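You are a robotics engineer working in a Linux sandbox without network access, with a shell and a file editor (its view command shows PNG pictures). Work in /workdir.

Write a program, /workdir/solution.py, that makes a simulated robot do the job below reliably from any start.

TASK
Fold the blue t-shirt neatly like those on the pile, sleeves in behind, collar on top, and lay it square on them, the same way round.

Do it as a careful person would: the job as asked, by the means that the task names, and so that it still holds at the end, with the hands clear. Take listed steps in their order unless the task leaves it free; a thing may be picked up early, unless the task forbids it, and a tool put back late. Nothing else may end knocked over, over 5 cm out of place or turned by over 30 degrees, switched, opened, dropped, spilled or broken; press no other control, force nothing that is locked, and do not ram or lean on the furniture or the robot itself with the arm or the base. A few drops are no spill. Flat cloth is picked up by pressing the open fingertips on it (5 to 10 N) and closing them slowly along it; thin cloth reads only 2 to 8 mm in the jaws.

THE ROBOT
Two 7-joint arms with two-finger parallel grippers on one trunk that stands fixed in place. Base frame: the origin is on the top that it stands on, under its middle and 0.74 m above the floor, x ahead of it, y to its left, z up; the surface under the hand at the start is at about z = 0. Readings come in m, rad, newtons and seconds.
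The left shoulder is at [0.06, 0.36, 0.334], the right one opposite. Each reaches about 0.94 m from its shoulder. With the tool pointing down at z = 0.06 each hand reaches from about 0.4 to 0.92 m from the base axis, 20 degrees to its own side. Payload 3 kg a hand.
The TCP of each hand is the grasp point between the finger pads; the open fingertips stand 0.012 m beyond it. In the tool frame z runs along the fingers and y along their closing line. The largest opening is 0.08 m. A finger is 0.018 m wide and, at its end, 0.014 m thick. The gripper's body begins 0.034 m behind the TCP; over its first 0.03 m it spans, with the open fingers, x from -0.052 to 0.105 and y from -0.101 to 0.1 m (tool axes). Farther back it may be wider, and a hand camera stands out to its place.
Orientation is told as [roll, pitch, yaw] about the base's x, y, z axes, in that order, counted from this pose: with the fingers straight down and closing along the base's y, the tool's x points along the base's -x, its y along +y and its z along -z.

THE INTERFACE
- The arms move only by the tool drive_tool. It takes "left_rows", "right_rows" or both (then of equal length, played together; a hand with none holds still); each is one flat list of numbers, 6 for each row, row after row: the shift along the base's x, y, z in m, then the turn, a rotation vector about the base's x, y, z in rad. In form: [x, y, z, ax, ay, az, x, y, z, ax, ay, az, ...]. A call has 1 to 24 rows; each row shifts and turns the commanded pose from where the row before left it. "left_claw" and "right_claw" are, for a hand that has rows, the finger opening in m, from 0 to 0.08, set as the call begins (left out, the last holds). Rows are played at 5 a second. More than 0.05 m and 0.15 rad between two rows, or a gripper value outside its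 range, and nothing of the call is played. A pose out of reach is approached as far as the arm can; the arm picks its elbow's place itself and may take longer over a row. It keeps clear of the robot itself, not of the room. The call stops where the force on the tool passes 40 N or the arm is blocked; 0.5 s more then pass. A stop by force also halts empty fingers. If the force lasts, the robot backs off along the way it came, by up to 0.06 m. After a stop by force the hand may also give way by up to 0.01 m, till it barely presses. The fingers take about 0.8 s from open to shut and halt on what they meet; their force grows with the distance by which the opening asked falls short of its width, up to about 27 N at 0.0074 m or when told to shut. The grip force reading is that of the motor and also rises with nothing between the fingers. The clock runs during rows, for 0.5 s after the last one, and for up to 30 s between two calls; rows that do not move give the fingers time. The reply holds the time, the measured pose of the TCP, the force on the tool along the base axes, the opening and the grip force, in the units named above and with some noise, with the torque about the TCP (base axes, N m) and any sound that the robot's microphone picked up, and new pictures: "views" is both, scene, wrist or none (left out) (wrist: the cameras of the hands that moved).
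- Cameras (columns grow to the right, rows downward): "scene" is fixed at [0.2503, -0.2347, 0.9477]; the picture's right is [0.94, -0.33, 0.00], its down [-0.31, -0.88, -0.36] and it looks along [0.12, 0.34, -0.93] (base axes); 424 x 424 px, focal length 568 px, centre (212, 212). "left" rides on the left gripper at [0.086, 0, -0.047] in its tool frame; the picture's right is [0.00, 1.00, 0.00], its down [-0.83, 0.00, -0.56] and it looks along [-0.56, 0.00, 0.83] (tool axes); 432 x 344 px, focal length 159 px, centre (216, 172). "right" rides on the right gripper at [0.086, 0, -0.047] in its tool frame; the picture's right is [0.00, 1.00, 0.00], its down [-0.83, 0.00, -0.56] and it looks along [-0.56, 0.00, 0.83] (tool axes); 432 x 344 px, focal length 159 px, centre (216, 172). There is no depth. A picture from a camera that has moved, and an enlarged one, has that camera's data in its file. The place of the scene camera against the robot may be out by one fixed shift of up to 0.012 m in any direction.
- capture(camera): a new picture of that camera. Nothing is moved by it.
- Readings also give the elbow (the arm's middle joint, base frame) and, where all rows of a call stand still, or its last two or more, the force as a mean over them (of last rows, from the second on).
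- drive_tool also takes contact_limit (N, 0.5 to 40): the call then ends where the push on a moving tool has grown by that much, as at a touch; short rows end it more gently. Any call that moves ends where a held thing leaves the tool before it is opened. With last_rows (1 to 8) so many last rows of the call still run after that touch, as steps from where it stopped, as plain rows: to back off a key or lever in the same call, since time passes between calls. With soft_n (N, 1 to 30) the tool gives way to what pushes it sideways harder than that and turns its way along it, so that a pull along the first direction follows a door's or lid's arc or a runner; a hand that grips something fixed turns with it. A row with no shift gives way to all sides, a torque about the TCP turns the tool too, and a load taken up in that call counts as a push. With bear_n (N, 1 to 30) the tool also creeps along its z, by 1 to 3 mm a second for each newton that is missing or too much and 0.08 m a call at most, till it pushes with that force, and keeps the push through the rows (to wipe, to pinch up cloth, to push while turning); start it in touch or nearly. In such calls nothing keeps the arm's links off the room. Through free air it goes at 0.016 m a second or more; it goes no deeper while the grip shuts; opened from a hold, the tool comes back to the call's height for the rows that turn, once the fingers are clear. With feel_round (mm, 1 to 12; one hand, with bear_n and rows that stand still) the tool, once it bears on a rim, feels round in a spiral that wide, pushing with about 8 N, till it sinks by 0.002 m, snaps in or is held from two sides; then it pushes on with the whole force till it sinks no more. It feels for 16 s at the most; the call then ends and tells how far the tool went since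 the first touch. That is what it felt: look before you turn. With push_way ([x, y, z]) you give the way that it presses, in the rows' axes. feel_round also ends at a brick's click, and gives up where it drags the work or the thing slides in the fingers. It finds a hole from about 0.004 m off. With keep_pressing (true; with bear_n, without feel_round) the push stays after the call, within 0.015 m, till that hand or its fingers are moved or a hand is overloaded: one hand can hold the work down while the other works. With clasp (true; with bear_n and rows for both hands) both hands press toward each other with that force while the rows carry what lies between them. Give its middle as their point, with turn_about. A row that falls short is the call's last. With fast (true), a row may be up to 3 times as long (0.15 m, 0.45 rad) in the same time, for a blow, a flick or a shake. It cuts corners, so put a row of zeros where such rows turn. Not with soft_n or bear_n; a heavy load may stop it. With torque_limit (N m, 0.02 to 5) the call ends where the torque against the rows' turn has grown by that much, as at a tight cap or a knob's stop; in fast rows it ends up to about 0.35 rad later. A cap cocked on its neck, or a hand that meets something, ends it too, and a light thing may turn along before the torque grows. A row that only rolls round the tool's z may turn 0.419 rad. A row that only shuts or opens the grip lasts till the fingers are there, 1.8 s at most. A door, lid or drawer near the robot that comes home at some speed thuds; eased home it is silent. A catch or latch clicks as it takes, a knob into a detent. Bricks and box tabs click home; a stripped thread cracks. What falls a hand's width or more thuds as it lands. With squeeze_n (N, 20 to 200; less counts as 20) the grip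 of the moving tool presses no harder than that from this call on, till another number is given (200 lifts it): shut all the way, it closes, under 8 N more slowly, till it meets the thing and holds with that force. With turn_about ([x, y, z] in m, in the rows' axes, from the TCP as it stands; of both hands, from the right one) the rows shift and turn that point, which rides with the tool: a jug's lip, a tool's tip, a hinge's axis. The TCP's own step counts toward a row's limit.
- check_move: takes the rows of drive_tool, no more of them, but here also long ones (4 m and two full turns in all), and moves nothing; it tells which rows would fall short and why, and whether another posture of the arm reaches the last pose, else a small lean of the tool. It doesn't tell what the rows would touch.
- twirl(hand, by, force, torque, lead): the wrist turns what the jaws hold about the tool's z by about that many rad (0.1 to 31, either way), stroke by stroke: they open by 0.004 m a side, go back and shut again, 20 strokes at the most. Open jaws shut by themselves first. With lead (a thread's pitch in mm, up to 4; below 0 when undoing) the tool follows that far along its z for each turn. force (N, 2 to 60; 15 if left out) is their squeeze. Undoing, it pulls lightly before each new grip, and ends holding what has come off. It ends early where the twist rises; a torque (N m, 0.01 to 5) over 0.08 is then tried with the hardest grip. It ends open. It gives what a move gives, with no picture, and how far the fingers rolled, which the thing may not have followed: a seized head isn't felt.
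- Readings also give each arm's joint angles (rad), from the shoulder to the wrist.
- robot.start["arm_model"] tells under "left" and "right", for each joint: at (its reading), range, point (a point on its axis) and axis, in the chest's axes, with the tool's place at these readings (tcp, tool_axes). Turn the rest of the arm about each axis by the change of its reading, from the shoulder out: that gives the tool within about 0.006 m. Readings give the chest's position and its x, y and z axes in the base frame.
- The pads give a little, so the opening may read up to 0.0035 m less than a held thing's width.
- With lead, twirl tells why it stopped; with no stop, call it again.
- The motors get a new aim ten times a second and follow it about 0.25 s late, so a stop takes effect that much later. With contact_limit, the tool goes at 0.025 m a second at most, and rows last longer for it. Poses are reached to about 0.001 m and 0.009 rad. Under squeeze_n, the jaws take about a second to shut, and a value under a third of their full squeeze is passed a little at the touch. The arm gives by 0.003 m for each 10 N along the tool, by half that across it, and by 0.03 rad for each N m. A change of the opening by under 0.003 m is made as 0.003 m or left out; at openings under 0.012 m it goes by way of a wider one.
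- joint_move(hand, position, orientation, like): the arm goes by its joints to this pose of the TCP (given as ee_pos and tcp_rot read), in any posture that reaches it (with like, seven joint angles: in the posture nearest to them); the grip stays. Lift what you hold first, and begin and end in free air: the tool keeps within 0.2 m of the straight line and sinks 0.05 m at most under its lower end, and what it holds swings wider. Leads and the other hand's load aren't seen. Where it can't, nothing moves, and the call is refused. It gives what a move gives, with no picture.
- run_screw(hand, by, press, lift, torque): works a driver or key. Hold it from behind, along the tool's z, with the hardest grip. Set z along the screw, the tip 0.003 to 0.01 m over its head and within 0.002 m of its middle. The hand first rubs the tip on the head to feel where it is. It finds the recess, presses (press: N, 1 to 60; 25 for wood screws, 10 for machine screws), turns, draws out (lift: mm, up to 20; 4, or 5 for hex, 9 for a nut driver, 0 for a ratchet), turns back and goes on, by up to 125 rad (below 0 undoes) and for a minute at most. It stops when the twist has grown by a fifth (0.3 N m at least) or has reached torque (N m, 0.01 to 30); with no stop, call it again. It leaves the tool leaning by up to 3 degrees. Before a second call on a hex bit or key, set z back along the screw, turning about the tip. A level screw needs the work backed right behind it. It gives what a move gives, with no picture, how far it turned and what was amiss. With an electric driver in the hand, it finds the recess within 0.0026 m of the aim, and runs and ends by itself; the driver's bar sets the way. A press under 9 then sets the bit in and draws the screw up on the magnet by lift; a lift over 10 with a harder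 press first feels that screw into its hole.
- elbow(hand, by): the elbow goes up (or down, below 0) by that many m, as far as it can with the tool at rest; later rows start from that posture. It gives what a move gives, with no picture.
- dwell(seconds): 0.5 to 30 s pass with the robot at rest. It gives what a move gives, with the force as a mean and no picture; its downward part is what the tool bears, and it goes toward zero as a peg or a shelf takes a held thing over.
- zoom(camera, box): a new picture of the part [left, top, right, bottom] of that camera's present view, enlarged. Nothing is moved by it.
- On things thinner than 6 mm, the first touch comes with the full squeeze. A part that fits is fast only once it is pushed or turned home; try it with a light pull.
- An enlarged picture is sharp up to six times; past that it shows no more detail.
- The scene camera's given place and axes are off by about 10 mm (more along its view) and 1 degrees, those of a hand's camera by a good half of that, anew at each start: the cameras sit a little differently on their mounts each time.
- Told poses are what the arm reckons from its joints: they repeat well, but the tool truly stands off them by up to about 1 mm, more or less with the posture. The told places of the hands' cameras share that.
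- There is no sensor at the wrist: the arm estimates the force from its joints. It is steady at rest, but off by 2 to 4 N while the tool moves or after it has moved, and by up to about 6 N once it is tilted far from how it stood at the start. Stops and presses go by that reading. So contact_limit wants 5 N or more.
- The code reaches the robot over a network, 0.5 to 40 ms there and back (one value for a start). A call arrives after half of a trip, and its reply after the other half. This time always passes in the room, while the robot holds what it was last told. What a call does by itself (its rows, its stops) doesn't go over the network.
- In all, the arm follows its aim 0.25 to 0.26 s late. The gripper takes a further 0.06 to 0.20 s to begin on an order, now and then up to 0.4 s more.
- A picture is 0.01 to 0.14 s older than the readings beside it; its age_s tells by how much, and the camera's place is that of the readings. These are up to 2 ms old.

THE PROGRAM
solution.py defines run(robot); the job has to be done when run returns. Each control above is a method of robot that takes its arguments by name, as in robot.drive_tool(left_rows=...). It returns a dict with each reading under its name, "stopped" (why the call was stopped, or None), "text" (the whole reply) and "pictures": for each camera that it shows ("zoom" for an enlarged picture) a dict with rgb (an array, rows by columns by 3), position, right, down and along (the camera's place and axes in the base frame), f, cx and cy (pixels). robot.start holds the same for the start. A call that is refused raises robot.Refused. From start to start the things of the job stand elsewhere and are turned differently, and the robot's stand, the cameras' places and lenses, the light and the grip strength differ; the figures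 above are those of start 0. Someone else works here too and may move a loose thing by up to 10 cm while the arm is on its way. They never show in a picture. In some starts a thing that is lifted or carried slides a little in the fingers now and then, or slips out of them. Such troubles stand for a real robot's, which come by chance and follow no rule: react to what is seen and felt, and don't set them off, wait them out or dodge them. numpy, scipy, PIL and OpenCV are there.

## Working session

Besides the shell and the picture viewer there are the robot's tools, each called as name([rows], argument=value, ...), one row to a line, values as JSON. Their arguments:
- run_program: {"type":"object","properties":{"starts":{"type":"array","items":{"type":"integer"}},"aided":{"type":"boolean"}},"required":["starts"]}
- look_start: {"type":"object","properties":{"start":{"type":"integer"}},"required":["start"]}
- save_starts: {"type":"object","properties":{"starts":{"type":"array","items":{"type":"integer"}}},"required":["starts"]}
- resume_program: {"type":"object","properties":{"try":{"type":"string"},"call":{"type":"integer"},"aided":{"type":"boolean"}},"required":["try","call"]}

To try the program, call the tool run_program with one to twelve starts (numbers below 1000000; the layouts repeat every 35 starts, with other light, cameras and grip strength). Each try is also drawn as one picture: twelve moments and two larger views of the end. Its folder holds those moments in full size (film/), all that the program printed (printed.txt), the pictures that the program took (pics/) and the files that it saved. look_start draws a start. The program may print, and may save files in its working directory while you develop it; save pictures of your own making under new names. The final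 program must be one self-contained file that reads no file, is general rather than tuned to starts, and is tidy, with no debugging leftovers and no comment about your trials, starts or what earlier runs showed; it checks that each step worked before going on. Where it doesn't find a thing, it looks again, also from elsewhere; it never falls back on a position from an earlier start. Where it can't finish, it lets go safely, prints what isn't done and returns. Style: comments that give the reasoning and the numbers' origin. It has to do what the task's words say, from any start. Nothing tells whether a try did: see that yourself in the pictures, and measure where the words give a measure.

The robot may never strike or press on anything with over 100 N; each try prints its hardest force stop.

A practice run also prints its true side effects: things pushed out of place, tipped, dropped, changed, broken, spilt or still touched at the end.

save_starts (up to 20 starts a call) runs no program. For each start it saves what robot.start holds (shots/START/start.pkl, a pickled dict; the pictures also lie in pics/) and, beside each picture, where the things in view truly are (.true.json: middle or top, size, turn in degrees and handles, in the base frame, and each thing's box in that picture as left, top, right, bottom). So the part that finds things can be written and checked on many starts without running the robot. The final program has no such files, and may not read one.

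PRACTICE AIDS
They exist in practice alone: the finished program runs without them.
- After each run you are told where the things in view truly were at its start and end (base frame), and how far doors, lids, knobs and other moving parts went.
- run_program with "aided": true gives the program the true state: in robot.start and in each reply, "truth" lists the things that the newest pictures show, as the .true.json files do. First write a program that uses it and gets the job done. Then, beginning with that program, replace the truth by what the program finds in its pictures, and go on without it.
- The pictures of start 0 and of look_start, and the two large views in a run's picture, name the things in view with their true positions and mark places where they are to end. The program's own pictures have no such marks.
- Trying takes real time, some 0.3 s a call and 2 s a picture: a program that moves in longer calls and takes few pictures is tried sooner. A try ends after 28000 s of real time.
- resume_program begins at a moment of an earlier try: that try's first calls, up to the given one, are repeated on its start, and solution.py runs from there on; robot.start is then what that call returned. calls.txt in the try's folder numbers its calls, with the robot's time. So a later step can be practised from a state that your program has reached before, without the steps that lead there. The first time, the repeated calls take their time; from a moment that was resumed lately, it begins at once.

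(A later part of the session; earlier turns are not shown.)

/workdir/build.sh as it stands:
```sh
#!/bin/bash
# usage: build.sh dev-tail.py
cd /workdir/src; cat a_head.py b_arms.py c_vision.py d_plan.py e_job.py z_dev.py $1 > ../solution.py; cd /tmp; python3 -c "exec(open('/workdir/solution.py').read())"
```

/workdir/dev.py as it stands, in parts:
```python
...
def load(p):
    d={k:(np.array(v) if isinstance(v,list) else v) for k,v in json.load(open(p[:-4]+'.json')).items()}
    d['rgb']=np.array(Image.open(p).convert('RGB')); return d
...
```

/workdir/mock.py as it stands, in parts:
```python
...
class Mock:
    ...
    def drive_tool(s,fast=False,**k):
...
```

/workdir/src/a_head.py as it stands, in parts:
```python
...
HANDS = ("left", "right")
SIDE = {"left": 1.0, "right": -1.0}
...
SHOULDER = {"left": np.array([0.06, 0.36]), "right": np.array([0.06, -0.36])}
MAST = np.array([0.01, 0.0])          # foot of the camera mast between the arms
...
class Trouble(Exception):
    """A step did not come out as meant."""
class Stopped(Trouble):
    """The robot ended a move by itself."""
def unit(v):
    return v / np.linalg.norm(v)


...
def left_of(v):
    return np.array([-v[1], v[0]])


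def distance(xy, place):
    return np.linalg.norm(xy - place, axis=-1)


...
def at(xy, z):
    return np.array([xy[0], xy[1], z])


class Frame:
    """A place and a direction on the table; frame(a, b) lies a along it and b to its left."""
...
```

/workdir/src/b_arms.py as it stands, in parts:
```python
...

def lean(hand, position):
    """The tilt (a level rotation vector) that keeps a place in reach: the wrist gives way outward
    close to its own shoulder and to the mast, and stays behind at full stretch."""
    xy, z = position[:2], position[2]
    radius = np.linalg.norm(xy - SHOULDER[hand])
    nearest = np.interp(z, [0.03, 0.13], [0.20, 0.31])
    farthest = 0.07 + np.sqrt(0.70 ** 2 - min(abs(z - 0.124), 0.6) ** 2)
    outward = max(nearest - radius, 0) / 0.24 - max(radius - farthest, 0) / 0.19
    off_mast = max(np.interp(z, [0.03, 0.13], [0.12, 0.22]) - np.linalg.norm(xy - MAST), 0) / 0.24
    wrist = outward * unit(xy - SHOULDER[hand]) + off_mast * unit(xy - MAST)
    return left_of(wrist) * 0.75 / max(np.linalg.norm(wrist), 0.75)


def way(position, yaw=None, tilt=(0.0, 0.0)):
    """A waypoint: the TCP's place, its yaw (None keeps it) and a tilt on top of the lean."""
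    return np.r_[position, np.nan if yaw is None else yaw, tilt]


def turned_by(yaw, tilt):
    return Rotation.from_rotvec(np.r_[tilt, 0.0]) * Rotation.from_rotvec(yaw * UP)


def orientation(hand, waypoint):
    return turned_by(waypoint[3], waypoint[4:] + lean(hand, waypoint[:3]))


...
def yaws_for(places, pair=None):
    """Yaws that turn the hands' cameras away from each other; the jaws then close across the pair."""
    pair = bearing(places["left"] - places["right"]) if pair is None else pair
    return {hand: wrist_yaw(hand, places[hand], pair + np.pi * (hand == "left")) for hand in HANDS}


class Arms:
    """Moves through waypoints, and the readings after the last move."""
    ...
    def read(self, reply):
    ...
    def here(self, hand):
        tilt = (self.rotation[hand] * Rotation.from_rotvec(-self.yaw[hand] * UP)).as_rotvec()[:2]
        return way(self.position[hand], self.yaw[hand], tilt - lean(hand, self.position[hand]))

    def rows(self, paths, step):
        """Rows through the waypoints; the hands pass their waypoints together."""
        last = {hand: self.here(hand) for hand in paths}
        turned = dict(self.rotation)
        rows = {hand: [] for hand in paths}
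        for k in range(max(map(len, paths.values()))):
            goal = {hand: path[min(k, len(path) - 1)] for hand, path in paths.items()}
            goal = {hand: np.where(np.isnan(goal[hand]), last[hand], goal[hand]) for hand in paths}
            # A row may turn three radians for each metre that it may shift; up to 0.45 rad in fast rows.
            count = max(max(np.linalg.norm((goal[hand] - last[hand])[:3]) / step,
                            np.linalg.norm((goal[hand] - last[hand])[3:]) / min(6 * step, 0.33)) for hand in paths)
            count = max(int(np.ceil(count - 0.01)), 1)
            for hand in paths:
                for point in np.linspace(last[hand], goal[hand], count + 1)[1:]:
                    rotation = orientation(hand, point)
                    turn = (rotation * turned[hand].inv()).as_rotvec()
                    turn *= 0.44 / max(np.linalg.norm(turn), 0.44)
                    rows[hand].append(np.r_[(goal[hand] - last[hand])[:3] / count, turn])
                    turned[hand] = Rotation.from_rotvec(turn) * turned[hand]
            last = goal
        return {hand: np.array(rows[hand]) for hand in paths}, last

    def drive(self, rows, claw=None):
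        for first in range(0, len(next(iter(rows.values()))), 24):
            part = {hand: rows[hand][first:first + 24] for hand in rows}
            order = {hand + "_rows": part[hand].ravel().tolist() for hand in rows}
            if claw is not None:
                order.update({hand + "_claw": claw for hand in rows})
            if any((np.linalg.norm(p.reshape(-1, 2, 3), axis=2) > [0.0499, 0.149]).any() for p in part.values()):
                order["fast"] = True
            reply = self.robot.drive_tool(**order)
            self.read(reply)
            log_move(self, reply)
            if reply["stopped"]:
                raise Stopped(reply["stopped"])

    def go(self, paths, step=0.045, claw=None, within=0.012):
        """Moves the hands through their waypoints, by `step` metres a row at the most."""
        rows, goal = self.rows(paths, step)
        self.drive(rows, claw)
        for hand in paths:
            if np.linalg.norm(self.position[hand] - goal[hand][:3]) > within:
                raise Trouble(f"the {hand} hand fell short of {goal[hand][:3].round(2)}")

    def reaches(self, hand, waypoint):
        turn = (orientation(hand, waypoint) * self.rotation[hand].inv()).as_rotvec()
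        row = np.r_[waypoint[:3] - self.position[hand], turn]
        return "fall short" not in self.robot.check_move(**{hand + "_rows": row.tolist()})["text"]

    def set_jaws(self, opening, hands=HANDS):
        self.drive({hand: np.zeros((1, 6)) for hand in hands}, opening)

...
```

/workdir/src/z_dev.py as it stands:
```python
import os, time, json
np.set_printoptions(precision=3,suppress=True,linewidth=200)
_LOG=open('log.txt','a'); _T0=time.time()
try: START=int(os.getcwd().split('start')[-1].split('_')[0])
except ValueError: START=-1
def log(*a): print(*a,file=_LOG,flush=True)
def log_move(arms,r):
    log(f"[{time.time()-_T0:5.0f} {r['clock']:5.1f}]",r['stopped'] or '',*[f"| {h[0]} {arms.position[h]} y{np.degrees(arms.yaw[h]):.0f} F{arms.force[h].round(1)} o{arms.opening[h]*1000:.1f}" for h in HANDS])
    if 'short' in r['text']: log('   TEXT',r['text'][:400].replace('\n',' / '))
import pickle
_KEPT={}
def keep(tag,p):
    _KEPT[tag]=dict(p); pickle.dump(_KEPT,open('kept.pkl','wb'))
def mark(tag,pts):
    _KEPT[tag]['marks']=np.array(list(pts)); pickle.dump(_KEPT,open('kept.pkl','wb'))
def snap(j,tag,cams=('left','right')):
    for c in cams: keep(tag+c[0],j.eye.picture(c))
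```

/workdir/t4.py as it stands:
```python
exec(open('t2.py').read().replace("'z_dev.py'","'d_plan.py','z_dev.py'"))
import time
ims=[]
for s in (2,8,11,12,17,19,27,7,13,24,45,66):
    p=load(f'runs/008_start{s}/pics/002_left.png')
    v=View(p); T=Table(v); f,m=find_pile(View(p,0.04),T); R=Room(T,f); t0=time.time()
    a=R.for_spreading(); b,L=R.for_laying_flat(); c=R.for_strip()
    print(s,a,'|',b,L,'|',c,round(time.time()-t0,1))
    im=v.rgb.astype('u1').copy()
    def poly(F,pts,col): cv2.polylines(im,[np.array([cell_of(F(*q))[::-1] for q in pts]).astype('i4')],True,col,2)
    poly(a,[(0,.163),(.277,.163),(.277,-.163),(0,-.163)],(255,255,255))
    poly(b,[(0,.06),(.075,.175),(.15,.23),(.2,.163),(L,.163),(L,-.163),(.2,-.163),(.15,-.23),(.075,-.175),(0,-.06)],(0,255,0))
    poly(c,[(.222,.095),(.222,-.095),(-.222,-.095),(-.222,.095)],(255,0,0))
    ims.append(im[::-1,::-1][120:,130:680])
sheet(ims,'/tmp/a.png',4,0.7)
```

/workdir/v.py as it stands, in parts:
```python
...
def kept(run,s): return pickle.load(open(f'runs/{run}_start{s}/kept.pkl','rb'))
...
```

View /tmp/b.png

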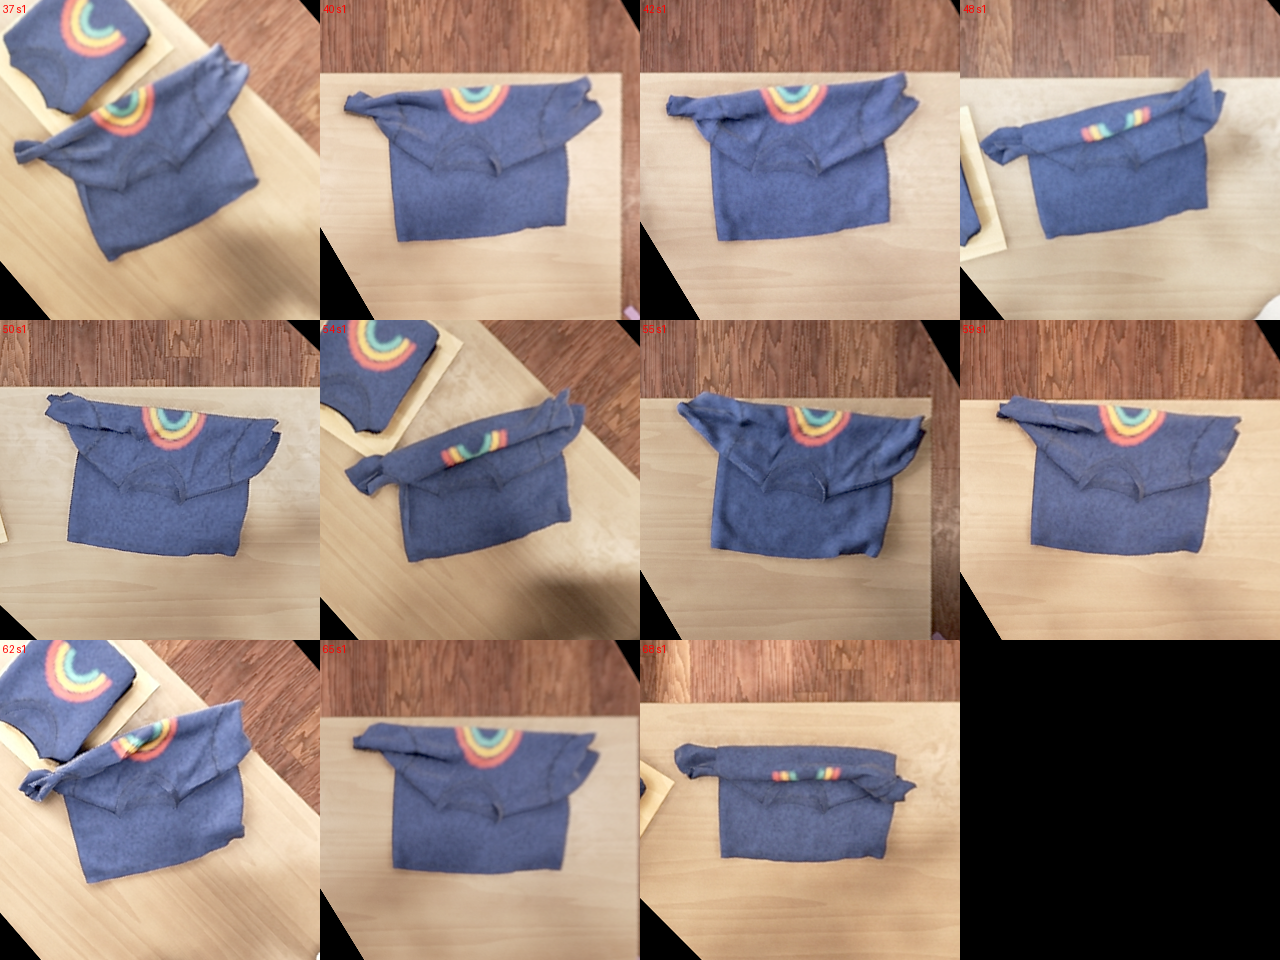

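View /tmp/a.png

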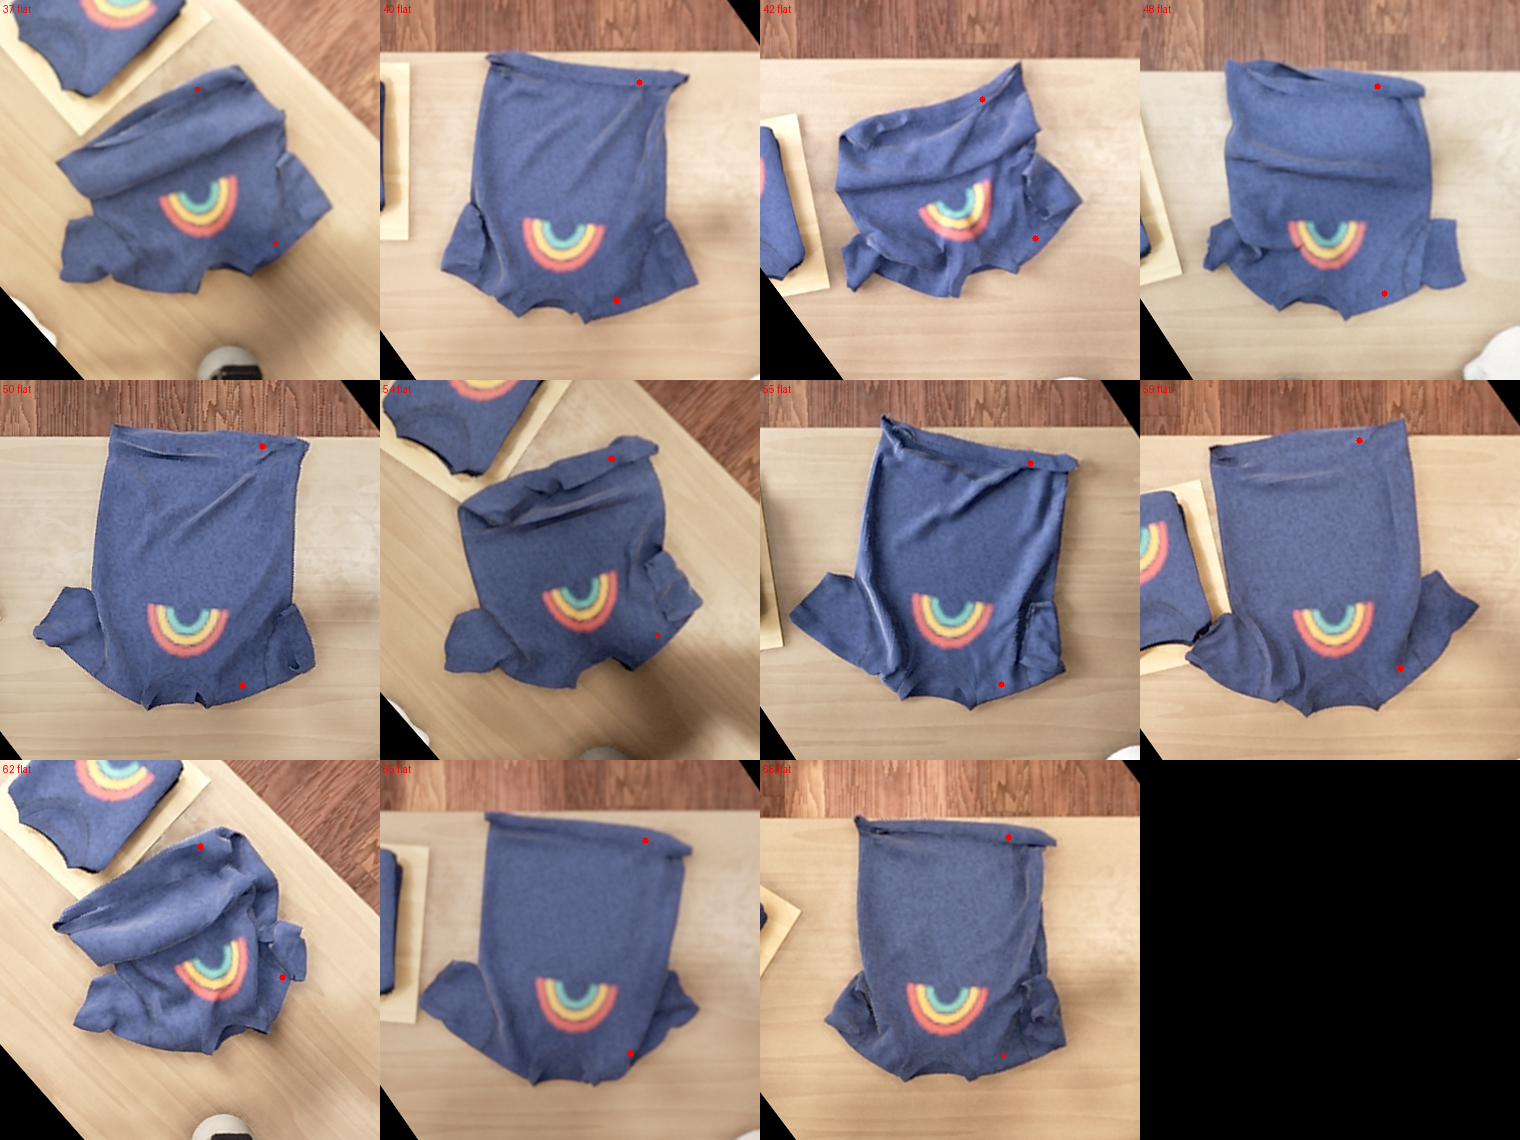

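```bash
cd /workdir; python3 v.py 010 strip all 380; cp /tmp/a.png /tmp/b.png; python3 v.py 010 end,side,4hangl,4laidl 37,59,65 380
```

```text
(no output)
```

View /tmp/b.png

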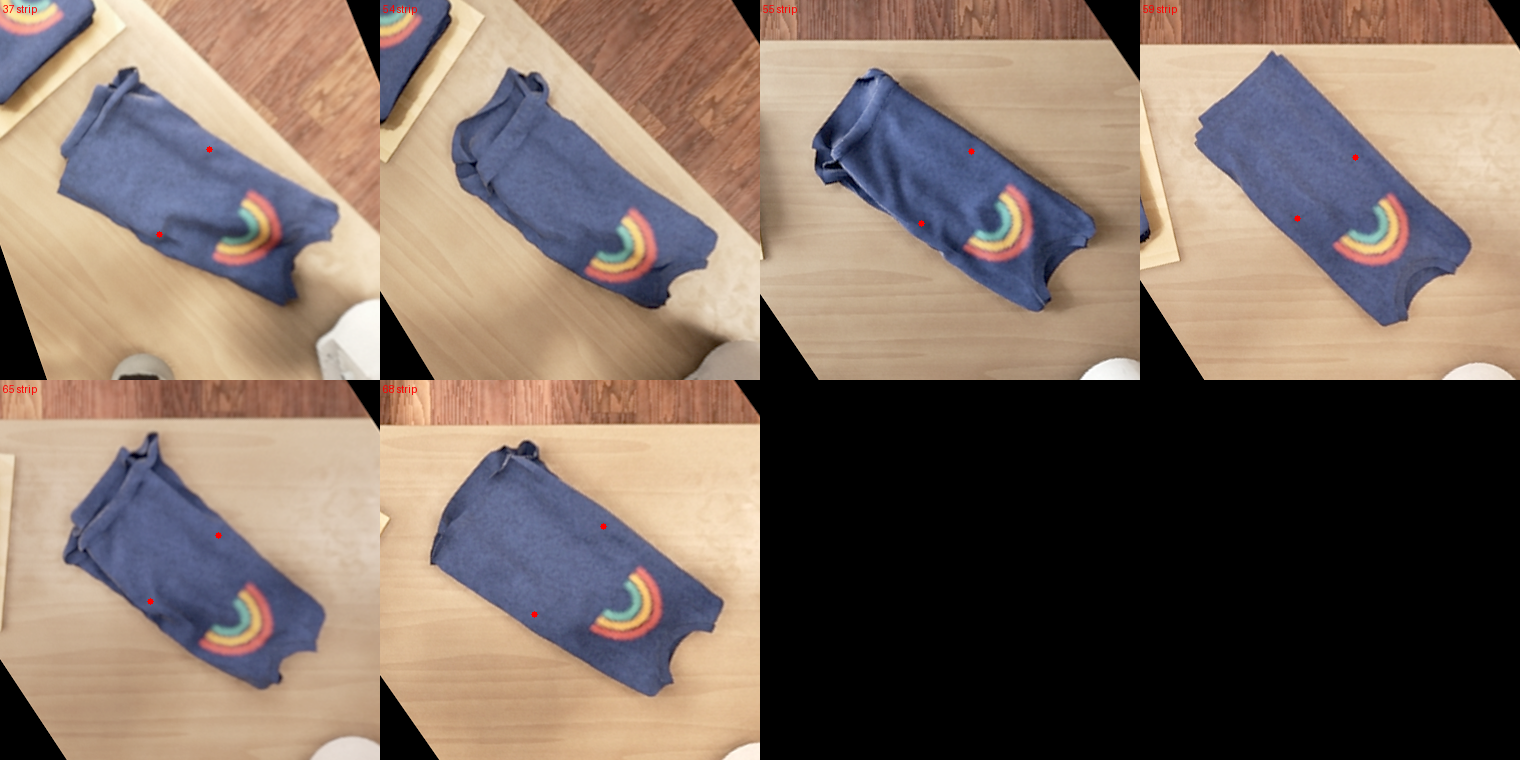

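View /tmp/a.png

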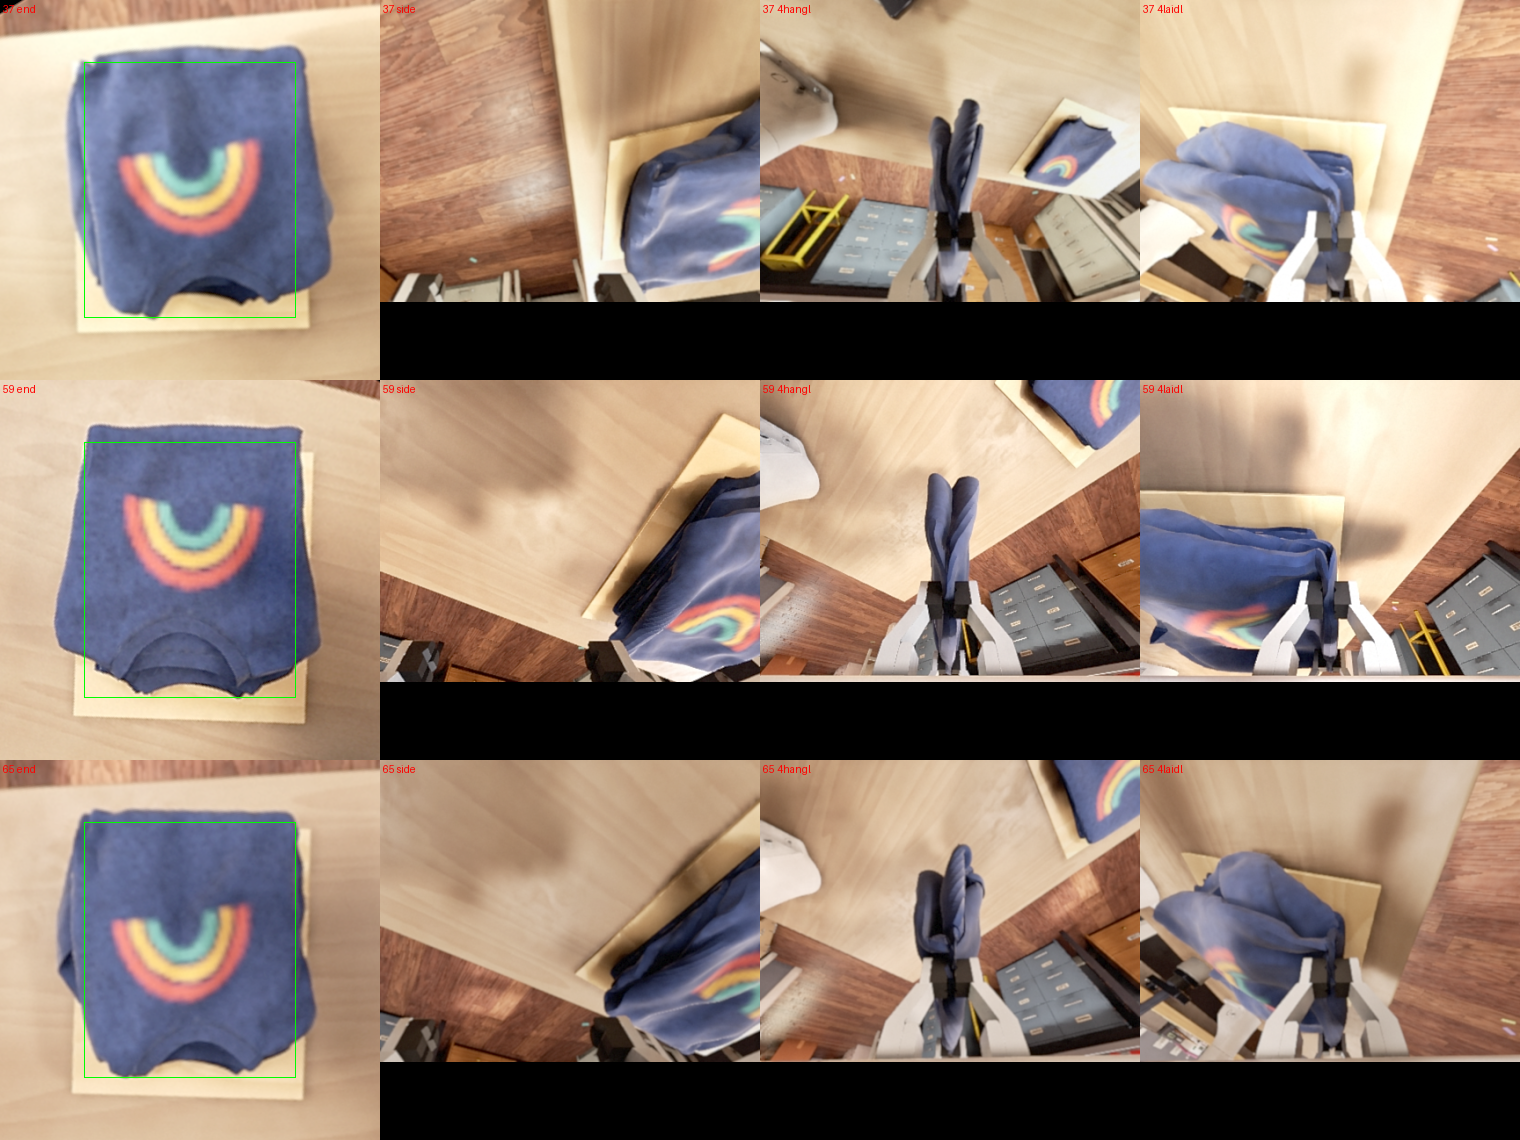

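```bash
cd /workdir; for s in 40 80 50 68 55 42 48 62; do echo "== $s"; tail -4 runs/010_start$s/log.txt | sed 's/the force on the tool passed.*measured one//' | cut -c1-175 | grep -v TROUBLE; done; echo; sed -n '/^hem.*chest/,$p' runs/010_start59/log.txt | cut -c1-150
```

```text
== 40
hem (0.599, -0.056) at -6 deg chest (0.319, -0.025) at -5 deg hem in chest [ 0.282 -0.008] top -0.09334781147789967 -0.10969499053125412 span 0.33604623858137134 strip (0.370,
[  856  59.5]  | l [ 0.572 -0.145  0.07 ] y-186 F[0.  0.9 1.6] o30.0 | r [ 0.238 -0.111  0.071] y-6 F[-0.1 -1.4  1.1] o29.4
[  884  61.4] stopped in row 2 (right hand):  | l [ 0.573 -0.147  0.018] y-186 F[0.2 0.6 3.7] o30.0 | r [ 0.238 -0.11   0.015] y-6 F[ 0.2 -1.1  6.4] o29.4
== 80
spread (0.310, -0.280) at 0 deg {'left': array([0.356, 0.168]), 'right': array([ 0.479, -0.014])}
[   35  16.7]  | l [0.356 0.169 0.07 ] y-22 F[ 0.   1.  -0.4] o48.0 | r [ 0.479 -0.014  0.07 ] y158 F[ 0.3 -0.2  0.3] o48.0
[   61  17.9] stopped in row 2 (left hand):  | l [0.356 0.169 0.019] y-22 F[ 0.6 -0.2  0.8] o48.0 | r [ 0.478 -0.013  0.018] y158 F[ 0.4 -0.1 -0.6] o48.0
== 50
hem (0.626, -0.060) at -7 deg chest (0.316, -0.032) at -4 deg hem in chest [ 0.312 -0.009] top -0.09436634130327962 -0.1173694668960527 span 0.3675097247019689 strip (0.370, -
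[  739  54.8]  | l [ 0.602 -0.15   0.071] y-185 F[-1.4  0.6  0.4] o30.2 | r [ 0.236 -0.119  0.07 ] y-5 F[ 0.7 -0.3  1.3] o30.2
[  758  56.0] stopped in row 2 (right hand):  | l [ 0.603 -0.15   0.015] y-185 F[0.9 0.3 2.8] o30.2 | r [ 0.236 -0.118  0.015] y-5 F[-1.9  0.3  4.6] o30.2
== 68
strip (0.387, -0.075) at 52 deg [0.438 0.237] print [-0.11  -0.013] edges [-0.109  0.088] [-0.107  0.096] [-0.108  0.106] [-0.103  0.112] [-0.112  0.118]
[ 1259  81.7]  | l [ 0.368 -0.075  0.379] y-47 F[ 2.1 -1.5 -0.2] o59.6 | r [ 0.443 -0.261  0.334] y94 F[ 0.5 -2.6  1.2] o59.9
   TEXT clock: 81.7 / left_ee_pos: [0.3681, -0.0749, 0.3786] / left_tcp_rot: [0.023, 0.166, -0.819] / left_ft_force: [2.1, -1.5, -0.2] / left_ft_torque: [0.23, 0.07, 0.06] / l
== 55
strip (0.383, -0.097) at 55 deg [0.439 0.193] print [-0.106 -0.002] edges [-0.095  0.085] [-0.092  0.087] [-0.095  0.084] [-0.093  0.082] [-0.092  0.088]
[ 1156  90.8]  | l [ 0.337 -0.053  0.299] y-35 F[0.  0.7 1. ] o29.7 | r [ 0.446 -0.148  0.305] y139 F[-0.3 -1.   0.3] o29.4
   TEXT clock: 90.8 / left_ee_pos: [0.3372, -0.0533, 0.2994] / left_tcp_rot: [0.0, 0.0, -0.609] / left_ft_force: [0.0, 0.7, 1.0] / left_ft_torque: [-0.15, -0.03, 0.06] / left_
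== 42
[  794  63.4]  | l [ 0.555 -0.224  0.022] y-159 F[-1.1 -0.7  2.4] o29.9 | r [ 0.343 -0.305  0.015] y21 F[-0.7  0.1  3.3] o30.1
   TEXT clock: 63.4 / left_ee_pos: [0.5554, -0.2243, 0.0222] / left_tcp_rot: [0.014, 0.005, -2.78] / left_ft_force: [-1.1, -0.7, 2.4] / left_ft_torque: [-0.07, -0.18, 0.12] / 
[  904  69.0]  | l [ 0.555 -0.224  0.022] y-159 F[-1.  -0.6  2.4] o0.0 | r [ 0.343 -0.305  0.015] y21 F[-1.4  1.1  8.1] o4.2
== 48
[ 1345  73.6]  | l [0.308 0.164 0.186] y-120 F[-3.6 -6.7  0.6] o4.8 | r [ 0.121 -0.162  0.186] y60 F[ 3.9  9.2 -1.9] o3.7
[ 1443  76.0]  | l [0.446 0.081 0.075] y-120 F[-3.7 -5.   3. ] o4.8 | r [ 0.249 -0.238  0.084] y60 F[ 3.1  4.9 -1.3] o3.7
   TEXT clock: 76.0 / left_ee_pos: [0.4462, 0.0814, 0.075] / left_tcp_rot: [-0.003, 0.003, -2.093] / left_ft_force: [-3.7, -5.0, 3.0] / left_ft_torque: [-0.17, 0.07, -0.04] / 
== 62
[ 1216  70.4]  | l [0.32  0.151 0.186] y-125 F[-4.9 -7.3 -0.6] o4.1 | r [ 0.117 -0.133  0.185] y55 F[4.  4.1 0.3] o3.4
[ 1294  72.9]  | l [0.449 0.059 0.075] y-125 F[-3.  -4.9  0.3] o4.1 | r [ 0.243 -0.222  0.082] y55 F[3.2 5.  0.9] o3.4
   TEXT clock: 72.9 / left_ee_pos: [0.4485, 0.0589, 0.075] / left_tcp_rot: [0.0, 0.0, -2.183] / left_ft_force: [-3.0, -4.9, 0.3] / left_ft_torque: [-0.11, 0.04, 0.13] / left_o

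hem (0.623, 0.008) at 5 deg chest (0.317, -0.048) at 7 deg hem in chest [0.311 0.016] top -0.09732348936421241 -0.12143595602653781 span 0.35389291382
[  918  59.0]  | l [ 0.61  -0.085  0.07 ] y-170 F[ 0.8 -0.6 -3.1] o30.4 | r [ 0.262 -0.148  0.071] y10 F[-1.1 -0.1 -0.6] o29.8
[  933  60.1]  | l [ 0.61  -0.085  0.015] y-170 F[1.  1.3 0.9] o30.4 | r [ 0.262 -0.148  0.015] y10 F[-2.5  0.8  5.6] o29.8
[ 1034  65.6]  | l [ 0.61  -0.085  0.015] y-170 F[0.9 1.7 0.5] o2.9 | r [ 0.262 -0.148  0.015] y10 F[0.1 0.3 7.7] o3.9
[ 1070  67.0]  | l [ 0.605 -0.025  0.148] y-170 F[ 0.4  1.2 -2.2] o2.9 | r [ 0.251 -0.089  0.148] y10 F[ 0.8  0.8 -1.2] o3.7
[ 1118  69.2]  | l [ 0.579 -0.047  0.381] y-136 F[-1.4 -2.8 -3.7] o2.9 | r [ 0.313 -0.314  0.38 ] y45 F[ 1.6  3.6 -2.4] o3.7
[ 1176  71.6]  | l [0.438 0.095 0.185] y-135 F[-0.7 -1.4 -3.1] o2.9 | r [ 0.171 -0.171  0.186] y45 F[ 1.9  1.7 -0.8] o3.7
[ 1245  74.4]  | l [ 0.586 -0.054  0.035] y-135 F[ 1.2  0.1 -1.2] o2.7 | r [ 0.32  -0.321  0.035] y45 F[ 1.3  2.  -0.4] o3.7
[ 1269  75.3]  | l [ 0.586 -0.053  0.035] y-135 F[ 1.3 -0.4 -1.9] o24.8 | r [ 0.32  -0.321  0.035] y45 F[ 0.2  1.  -0.6] o24.8
[ 1289  77.1]  | l [ 0.587 -0.053  0.221] y-135 F[ 1.3 -0.2 -1.1] o24.8 | r [ 0.319 -0.32   0.22 ] y45 F[-0.2  0.1 -0.7] o24.8
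[ 1293  79.0]  | l [ 0.39  -0.145  0.455] y-57 F[ 1.3  0.5 -1.4] o80.0 | r [ 0.42  -0.451  0.38 ] y29 F[ 0.6  0.5 -0.8] o80.0
strip (0.393, -0.132) at 46 deg [0.444 0.194] print [-0.106 -0.001] edges [-0.095  0.095] [-0.09   0.094] [-0.093  0.094] [-0.094  0.094] [-0.096  0.0
[ 1301  84.2]  | l [ 0.351 -0.082  0.072] y-44 F[ 0.5  1.4 -2.8] o44.9 | r [ 0.443 -0.17   0.07 ] y136 F[-0.1  0.4  0.1] o44.9
[ 1320  85.2]  | l [ 0.352 -0.083  0.017] y-44 F[1.1 1.8 4.6] o44.9 | r [ 0.444 -0.171  0.017] y136 F[-0.7  1.1  3.8] o44.9
[ 1502  90.7]  | l [ 0.352 -0.083  0.018] y-44 F[-0.3 -1.4  3.6] o8.3 | r [ 0.443 -0.17   0.017] y136 F[ 0.  -1.5  5.4] o7.6
[ 1569  92.6]  | l [ 0.349 -0.08   0.325] y-44 F[ 0.3  0.8 -2.4] o7.3 | r [ 0.445 -0.172  0.326] y136 F[-1.3 -1.1 -1.8] o7.3
[ 1634  95.9]  | l [0.257 0.273 0.317] y-75 F[ 1.6 -0.4 -2.3] o7.2 | r [0.29  0.145 0.318] y105 F[ 0.7  2.6 -0.2] o7.2
[ 1754 100.7]  | l [0.494 0.337 0.079] y-76 F[ 1.1  0.4 -2.8] o7.0 | r [0.527 0.21  0.079] y105 F[0.2 1.6 0.5] o7.2
[ 1790 101.9]  | l [0.494 0.337 0.079] y-76 F[ 1.3  0.4 -3. ] o30.1 | r [0.528 0.211 0.078] y105 F[0.1 0.9 0.3] o30.1
[ 1817 103.8]  | l [0.495 0.337 0.22 ] y-75 F[ 0.7  0.1 -1. ] o30.1 | r [0.528 0.21  0.219] y105 F[-0.3  0.3 -1.2] o30.1
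[ 1821 107.1]  | l [0.466 0.222 0.447] y-19 F[ 0.9  0.2 -1.8] o80.0 | r [ 0.419 -0.45   0.38 ] y29 F[ 0.8  0.7 -0.8] o80.0
[ 1824 108.7]  | l [ 0.48  -0.014  0.173] y29 F[ 0.5  0.8 -4.7] o80.0 | r [ 0.419 -0.451  0.38 ] y29 F[-0.1  1.1 -0.5] o80.0
```

```bash
cd /workdir; for s in 68 55 42 48 62; do grep TEXT runs/010_start$s/log.txt | cut -c380-; done; python3 - <<'EOF'
import pickle
r=pickle.load(open('shots/0/start.pkl','rb')); print(r['text'][-700:]); print({h:{k:v for k,v in r['arm_model'][h].items()} for h in ['left']})
EOF
python3 v.py 010 2hangl,2hangr,2laidl,2laidr 55,59,37 380
```

```text
 can: row 4 (row 4: the arm would meet the othe
ot: [0.003, 0.004, 2.421] / right_ft_force: [-0.3, 
 arm can: row 2 (row 2: the arm would meet the 
t_tcp_rot: [0.068, 0.14, 1.056] / right_ft_force: [
: [0.044, 0.124, 0.965] / right_ft_force: [3.2, 5.0
clock: 0.0
left_ee_pos: [0.5928, 0.0505, 0.2989]
left_tcp_rot: [0.0, 0.0, 0.0]
left_ft_force: [0.0, 0.0, 0.0]
left_ft_torque: [0.0, 0.0, 0.0]
left_opening: 0.0799
left_grip_force: 0.1
left_joint angles: [0.459, 0.234, 0.073, 1.852, -0.019, 1.058, 0.539]
left_elbow: [0.1949, 0.2871, 0.6219]
right_ee_pos: [0.4882, -0.3484, 0.2723]
right_tcp_rot: [0.0, -0.002, 0.0]
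right_ft_force: [0.0, 0.0, 0.0]
right_ft_torque: [0.0, 0.0, 0.0]
right_opening: 0.0799
right_grip_force: 0.0
right_joint angles: [0.002, -0.281, 0.026, 2.543, 0.009, 0.878, 0.021]
right_elbow: [0.0519, -0.358, 0.6608]
chest position: [-0.0, 0.0001, 0.3339]
chest axes: [[1.0, 0.0, 0.0], [0.0, 1.0, 0.0], [0.0, 0.0, 1.0]]
{'left': {'at': [0.4592, 0.23318, 0.07261, 1.85127, -0.01972, 1.05767, 0.53913], 'range': [[-2.86234, 2.86234], [-1.72788, 1.72788], [-2.86234, 2.86234], [0.10472, 3.03687], [-2.86234, 2.86234], [-0.57596, 3.12414], [-3.64774, 2.07694]], 'point': [[0.06, 0.36, 0.0], [0.06, 0.36, 0.0], [0.1254, 0.3276, 0.3075], [0.1946, 0.2868, 0.2885], [0.5172, 0.0956, 0.1719], [0.5172, 0.0956, 0.1719], [0.5927, 0.0504, 0.0649]], 'axis': [[0.0, 0.0, -1.0], [0.4432, 0.8964, 0.0], [-0.2071, 0.1024, -0.973], [0.5052, 0.8628, -0.0167], [-0.7477, 0.4473, 0.4908], [0.5136, 0.858, 0.0004], [-0.0003, -0.0003, 1.0]], 'slides': [False, False, False, False, False, False, False], 'tcp': [0.5928, 0.0505, -0.0351], 'tool_axes': [[-1.0, 0.0003, -0.0003], [0.0003, 1.0, 0.0003], [0.0003, 0.0003, -1.0]]}}
```

View /tmp/a.png

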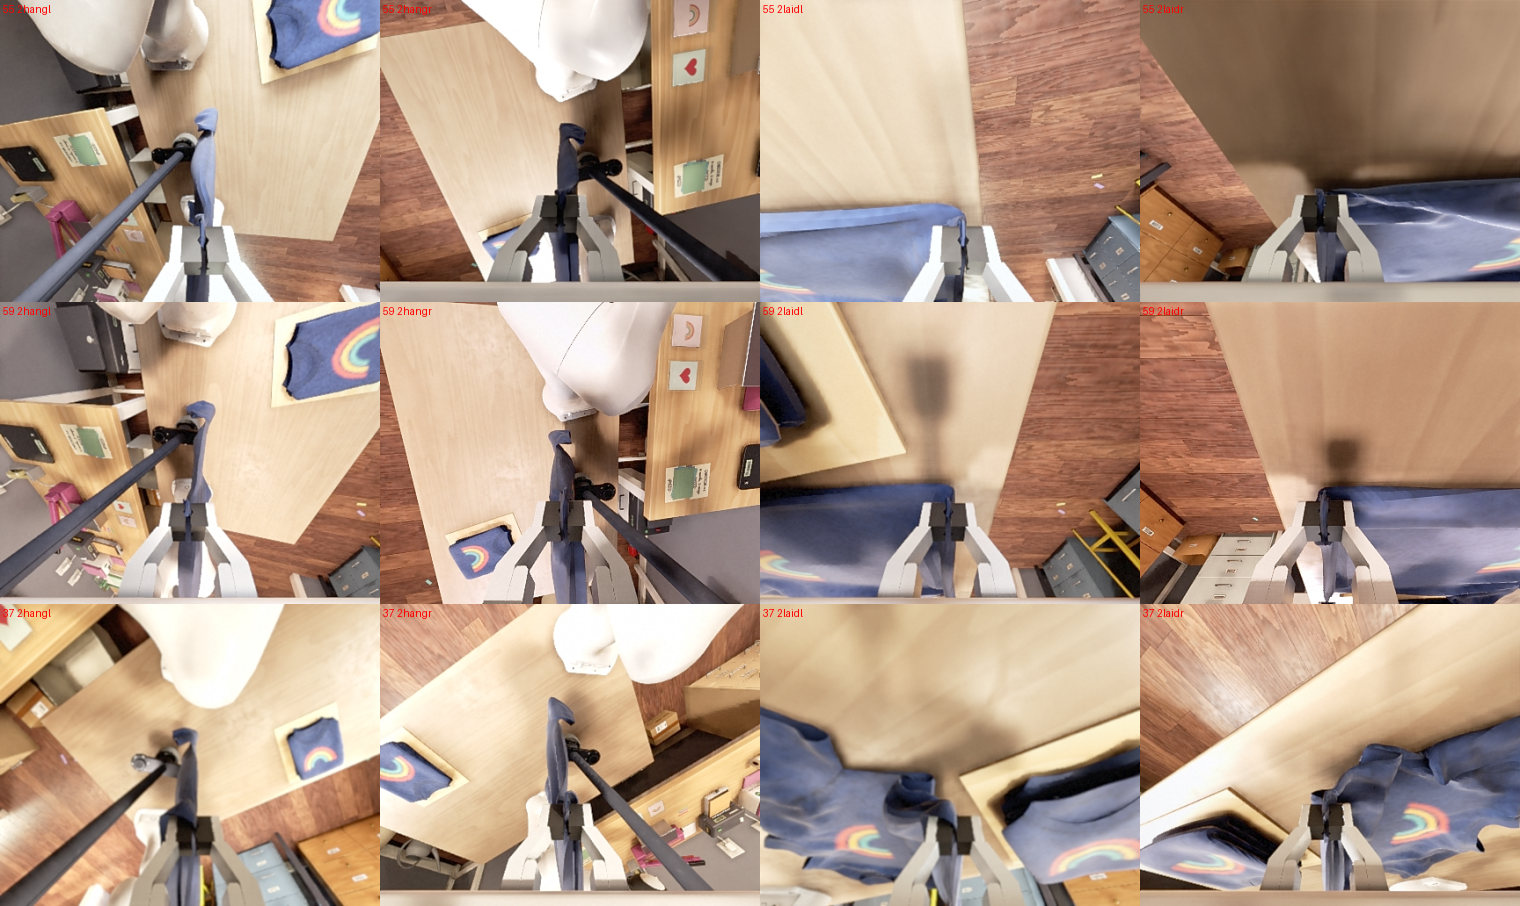

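```bash
cd /workdir
python3 - <<'EOF'
s=open('src/b_arms.py').read()
a=s.index("def lean("); b=s.index("def way(")
s=s[:a]+'''def lean(hand, position, margin=0.0):
    """The tilt (a level rotation vector) that keeps a place in reach: the wrist gives way outward
    close to its own shoulder and to the mast, and stays behind at full stretch.

    The wrist is 0.21 m from the TCP and works from 0.21 to 0.69 m off the shoulder. At the table's
    height the tool stays as upright as it can, so that both fingers touch."""
    xy, z = position[:2], position[2]
    radius = distance(xy, SHOULDER[hand])
    nearest = np.interp(z, [0.02, 0.06], [0.215, 0.31]) + margin
    farthest = 0.06 + np.sqrt(0.695 ** 2 - min(abs(z - 0.124), 0.6) ** 2) - margin
    outward = max(nearest - radius, 0) / 0.22 - max(radius - farthest, 0) / 0.19
    off_mast = max(np.interp(z, [0.03, 0.13], [0.12, 0.22]) - distance(xy, MAST), 0) / 0.24
    wrist = outward * unit(xy - SHOULDER[hand]) + off_mast * unit(xy - MAST)
    return left_of(wrist) * 0.9 / max(np.linalg.norm(wrist), 0.9)


'''+s[b:]
s=s.replace('''def orientation(hand, waypoint):
    return turned_by(waypoint[3], waypoint[4:] + lean(hand, waypoint[:3]))''','''def orientation(hand, waypoint, margin=0.0):
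    return turned_by(waypoint[3], waypoint[4:] + lean(hand, waypoint[:3], margin))''')
a=s.index("    def rows(self"); b=s.index("    def drive(")
s=s[:a]+'''    def stations(self, paths, step):
        """The waypoints with as many between them as it takes rows; the hands pass theirs together."""
        found = {hand: [self.here(hand)] for hand in paths}
        for k in range(max(map(len, paths.values()))):
            last = {hand: found[hand][-1] for hand in paths}
            goal = {hand: path[min(k, len(path) - 1)] for hand, path in paths.items()}
            goal = {hand: np.where(np.isnan(goal[hand]), last[hand], goal[hand]) for hand in paths}
            count = max(max(distance(goal[hand][:3], last[hand][:3]) / step,
                            distance(goal[hand][3:], last[hand][3:]) / min(6 * step, 0.33)) for hand in paths)
            for hand in paths:
                found[hand] += list(np.linspace(last[hand], goal[hand], max(int(np.ceil(count - 0.01)), 1) + 1)[1:])
        return {hand: np.array(found[hand][1:]) for hand in paths}

    def rows(self, hand, stations, margin=0.0):
        """The rows from the hand's pose through these stations, within the limits of a fast row."""
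        position, rotation = self.position[hand], self.rotation[hand]
        rows = []
        for station in stations:
            shift = station[:3] - position
            turn = (orientation(hand, station, margin) * rotation.inv()).as_rotvec()
            shift *= 0.149 / max(np.linalg.norm(shift), 0.149)
            turn *= 0.44 / max(np.linalg.norm(turn), 0.44)
            rows.append(np.r_[shift, turn])
            position, rotation = position + shift, Rotation.from_rotvec(turn) * rotation
        return np.array(rows)

'''+s[b:]
a=s.index("    def drive("); b=s.index("    def reaches(")
s=s[:a]+'''    def drive(self, rows, claw=None):
        order = {hand + "_rows": rows[hand].ravel().tolist() for hand in rows}
        if claw is not None:
            order.update({hand + "_claw": claw for hand in rows})
        if any((np.linalg.norm(part.reshape(-1, 2, 3), axis=2) > [0.0499, 0.149]).any() for part in rows.values()):
            order["fast"] = True
        reply = self.robot.drive_tool(**order)
        self.read(reply)
        log_move(self, reply)
        if reply["stopped"]:
            raise Stopped(reply["stopped"])

    def go(self, paths, step=0.045, claw=None, within=0.008):
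        """Moves the hands through their waypoints, by `step` metres a row at the most.

        A call ends at a row that falls short. The move then goes on from there with more lean."""
        ahead = self.stations(paths, step)
        margin = 0.0
        while len(next(iter(ahead.values()))):
            self.drive({hand: self.rows(hand, ahead[hand][:24], margin) for hand in paths}, claw)
            off = np.max([distance(ahead[hand][:24, :3], self.position[hand]) for hand in paths], 0)
            done = len(off)
            if off[-1] > within:
                done, margin = off.argmin(), margin + 0.025
                if margin > 0.06:
                    raise Trouble(f"a hand fell short by {off[-1]:.3f} m")
            ahead = {hand: ahead[hand][done:] for hand in paths}

'''+s[b:]
open('src/b_arms.py','w').write(s)
s=open('src/z_dev.py').read()
s=s.replace("log('   TEXT',r['text'][:400].replace('\\n',' / '))","log('   TEXT',[l for l in r['text'].split('\\n') if 'short' in l or 'as far' in l])").replace("if 'short' in r['text']","if 'short' in r['text'] or 'as far' in r['text']")
open('src/z_dev.py','w').write(s)
EOF
python3 - <<'EOF'
import json
L=json.load(open('/workdir/layouts.json')); L['13']={'pile':[.315,.309,.297]}
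open('/workdir/src/x7.py','w').write('PILES='+repr({int(k):[round(x,3) for x in v['pile']] for k,v in L.items()})+'''
def chk(a,W):
    rows={}
    for h in W:
        p,R=a.position[h],a.rotation[h]; rr=[]
        for w in W[h]:
            Q=orientation(h,w); rr.append(np.r_[w[:3]-p,(Q*R.inv()).as_rotvec()]); p,R=w[:3],Q
        rows[h+'_rows']=np.ravel(rr).tolist()
    return a.robot.check_move(**rows)['text']
def pair(f,half,prof,t):
    y=yaws_for({h:f(prof[0][0],s*half) for h,s in SIDE.items()})
    return {h:[way(at(f(p[0],s*half),p[1]),y[h],-s*t*f.along) for p in prof] for h,s in SIDE.items()}
def run(robot):
    a=Arms(robot); f=Frame((0.36,-0.09),0.9)
    a.go(pair(f,0.14,[(0,0.25)],0.33),step=0.08,claw=0.0)
    for t in(0.0,0.2,0.33):
        for half in(0.075,0.065,0.058,0.052,0.046,0.04):
            log(t,half,chk(a,{h:pair(f,0.1,[(0,.1)],t)[h]+pair(f,half,[(0,.1),(0,0.016),(0,.33)],t)[h] for h in HANDS})[:230].replace('\\n',' '))
    a.go(pair(f,0.06,[(0,0.32)],0.33),step=0.08,claw=0.0)
    for k,p in sorted(PILES.items()):
        P=Frame(p[:2],p[2]); W={h:[] for h in HANDS}
        for u in(0.33,0.66):
            g=Frame(f.origin*(1-u)+P(-0.135)*u,f.angle*(1-u)+P.angle*u)
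            for h,w in pair(g,0.055,[(0,.32)],0.33).items(): W[h]+=w
        for h,w in pair(P,0.055,[(-0.135,.32),(-0.135,.27),(-.04,.21),(0.05,.12),(0.09,.08),(0.1,.16)],0.33).items(): W[h]+=w
        log(k,p,chk(a,W)[:330].replace('\\n',' '))
''')
EOF
./build.sh x7.py
```

```text
(no output)
```

run_program(starts=[0], aided=true)

```text
start 0: the program ran to its end; ended at 5 s after 55 calls; force stops 0; side effects: none; picture: runs/011_start0/film.png
truly, at the start (base frame, m): blue t-shirt middle [0.331, -0.024, 0.035], its own corners (two of the hem, then the upper outer ends) [[0.404, -0.003, 0.002], [0.339, -0.027, 0.001], [0.253, 0.048, 0.001], [0.412, -0.085, 0.001]], the middle of its top edge [0.239, -0.029, 0.002], 21% lying open; folded blue t-shirt middle [0.382, 0.271, 0.037], turned 99.0 degrees; folded blue t-shirt middle [0.368, 0.271, 0.016], turned 96.0 degrees; t-shirt board middle [0.375, 0.273, 0.003], turned 98.0 degrees
truly, at the end (base frame, m): blue t-shirt middle [0.331, -0.024, 0.035], its own corners (two of the hem, then the upper outer ends) [[0.404, -0.003, 0.002], [0.339, -0.027, 0.001], [0.253, 0.048, 0.001], [0.412, -0.085, 0.001]], the middle of its top edge [0.239, -0.029, 0.002], 21% lying open; folded blue t-shirt middle [0.382, 0.271, 0.037], turned 99.0 degrees
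```

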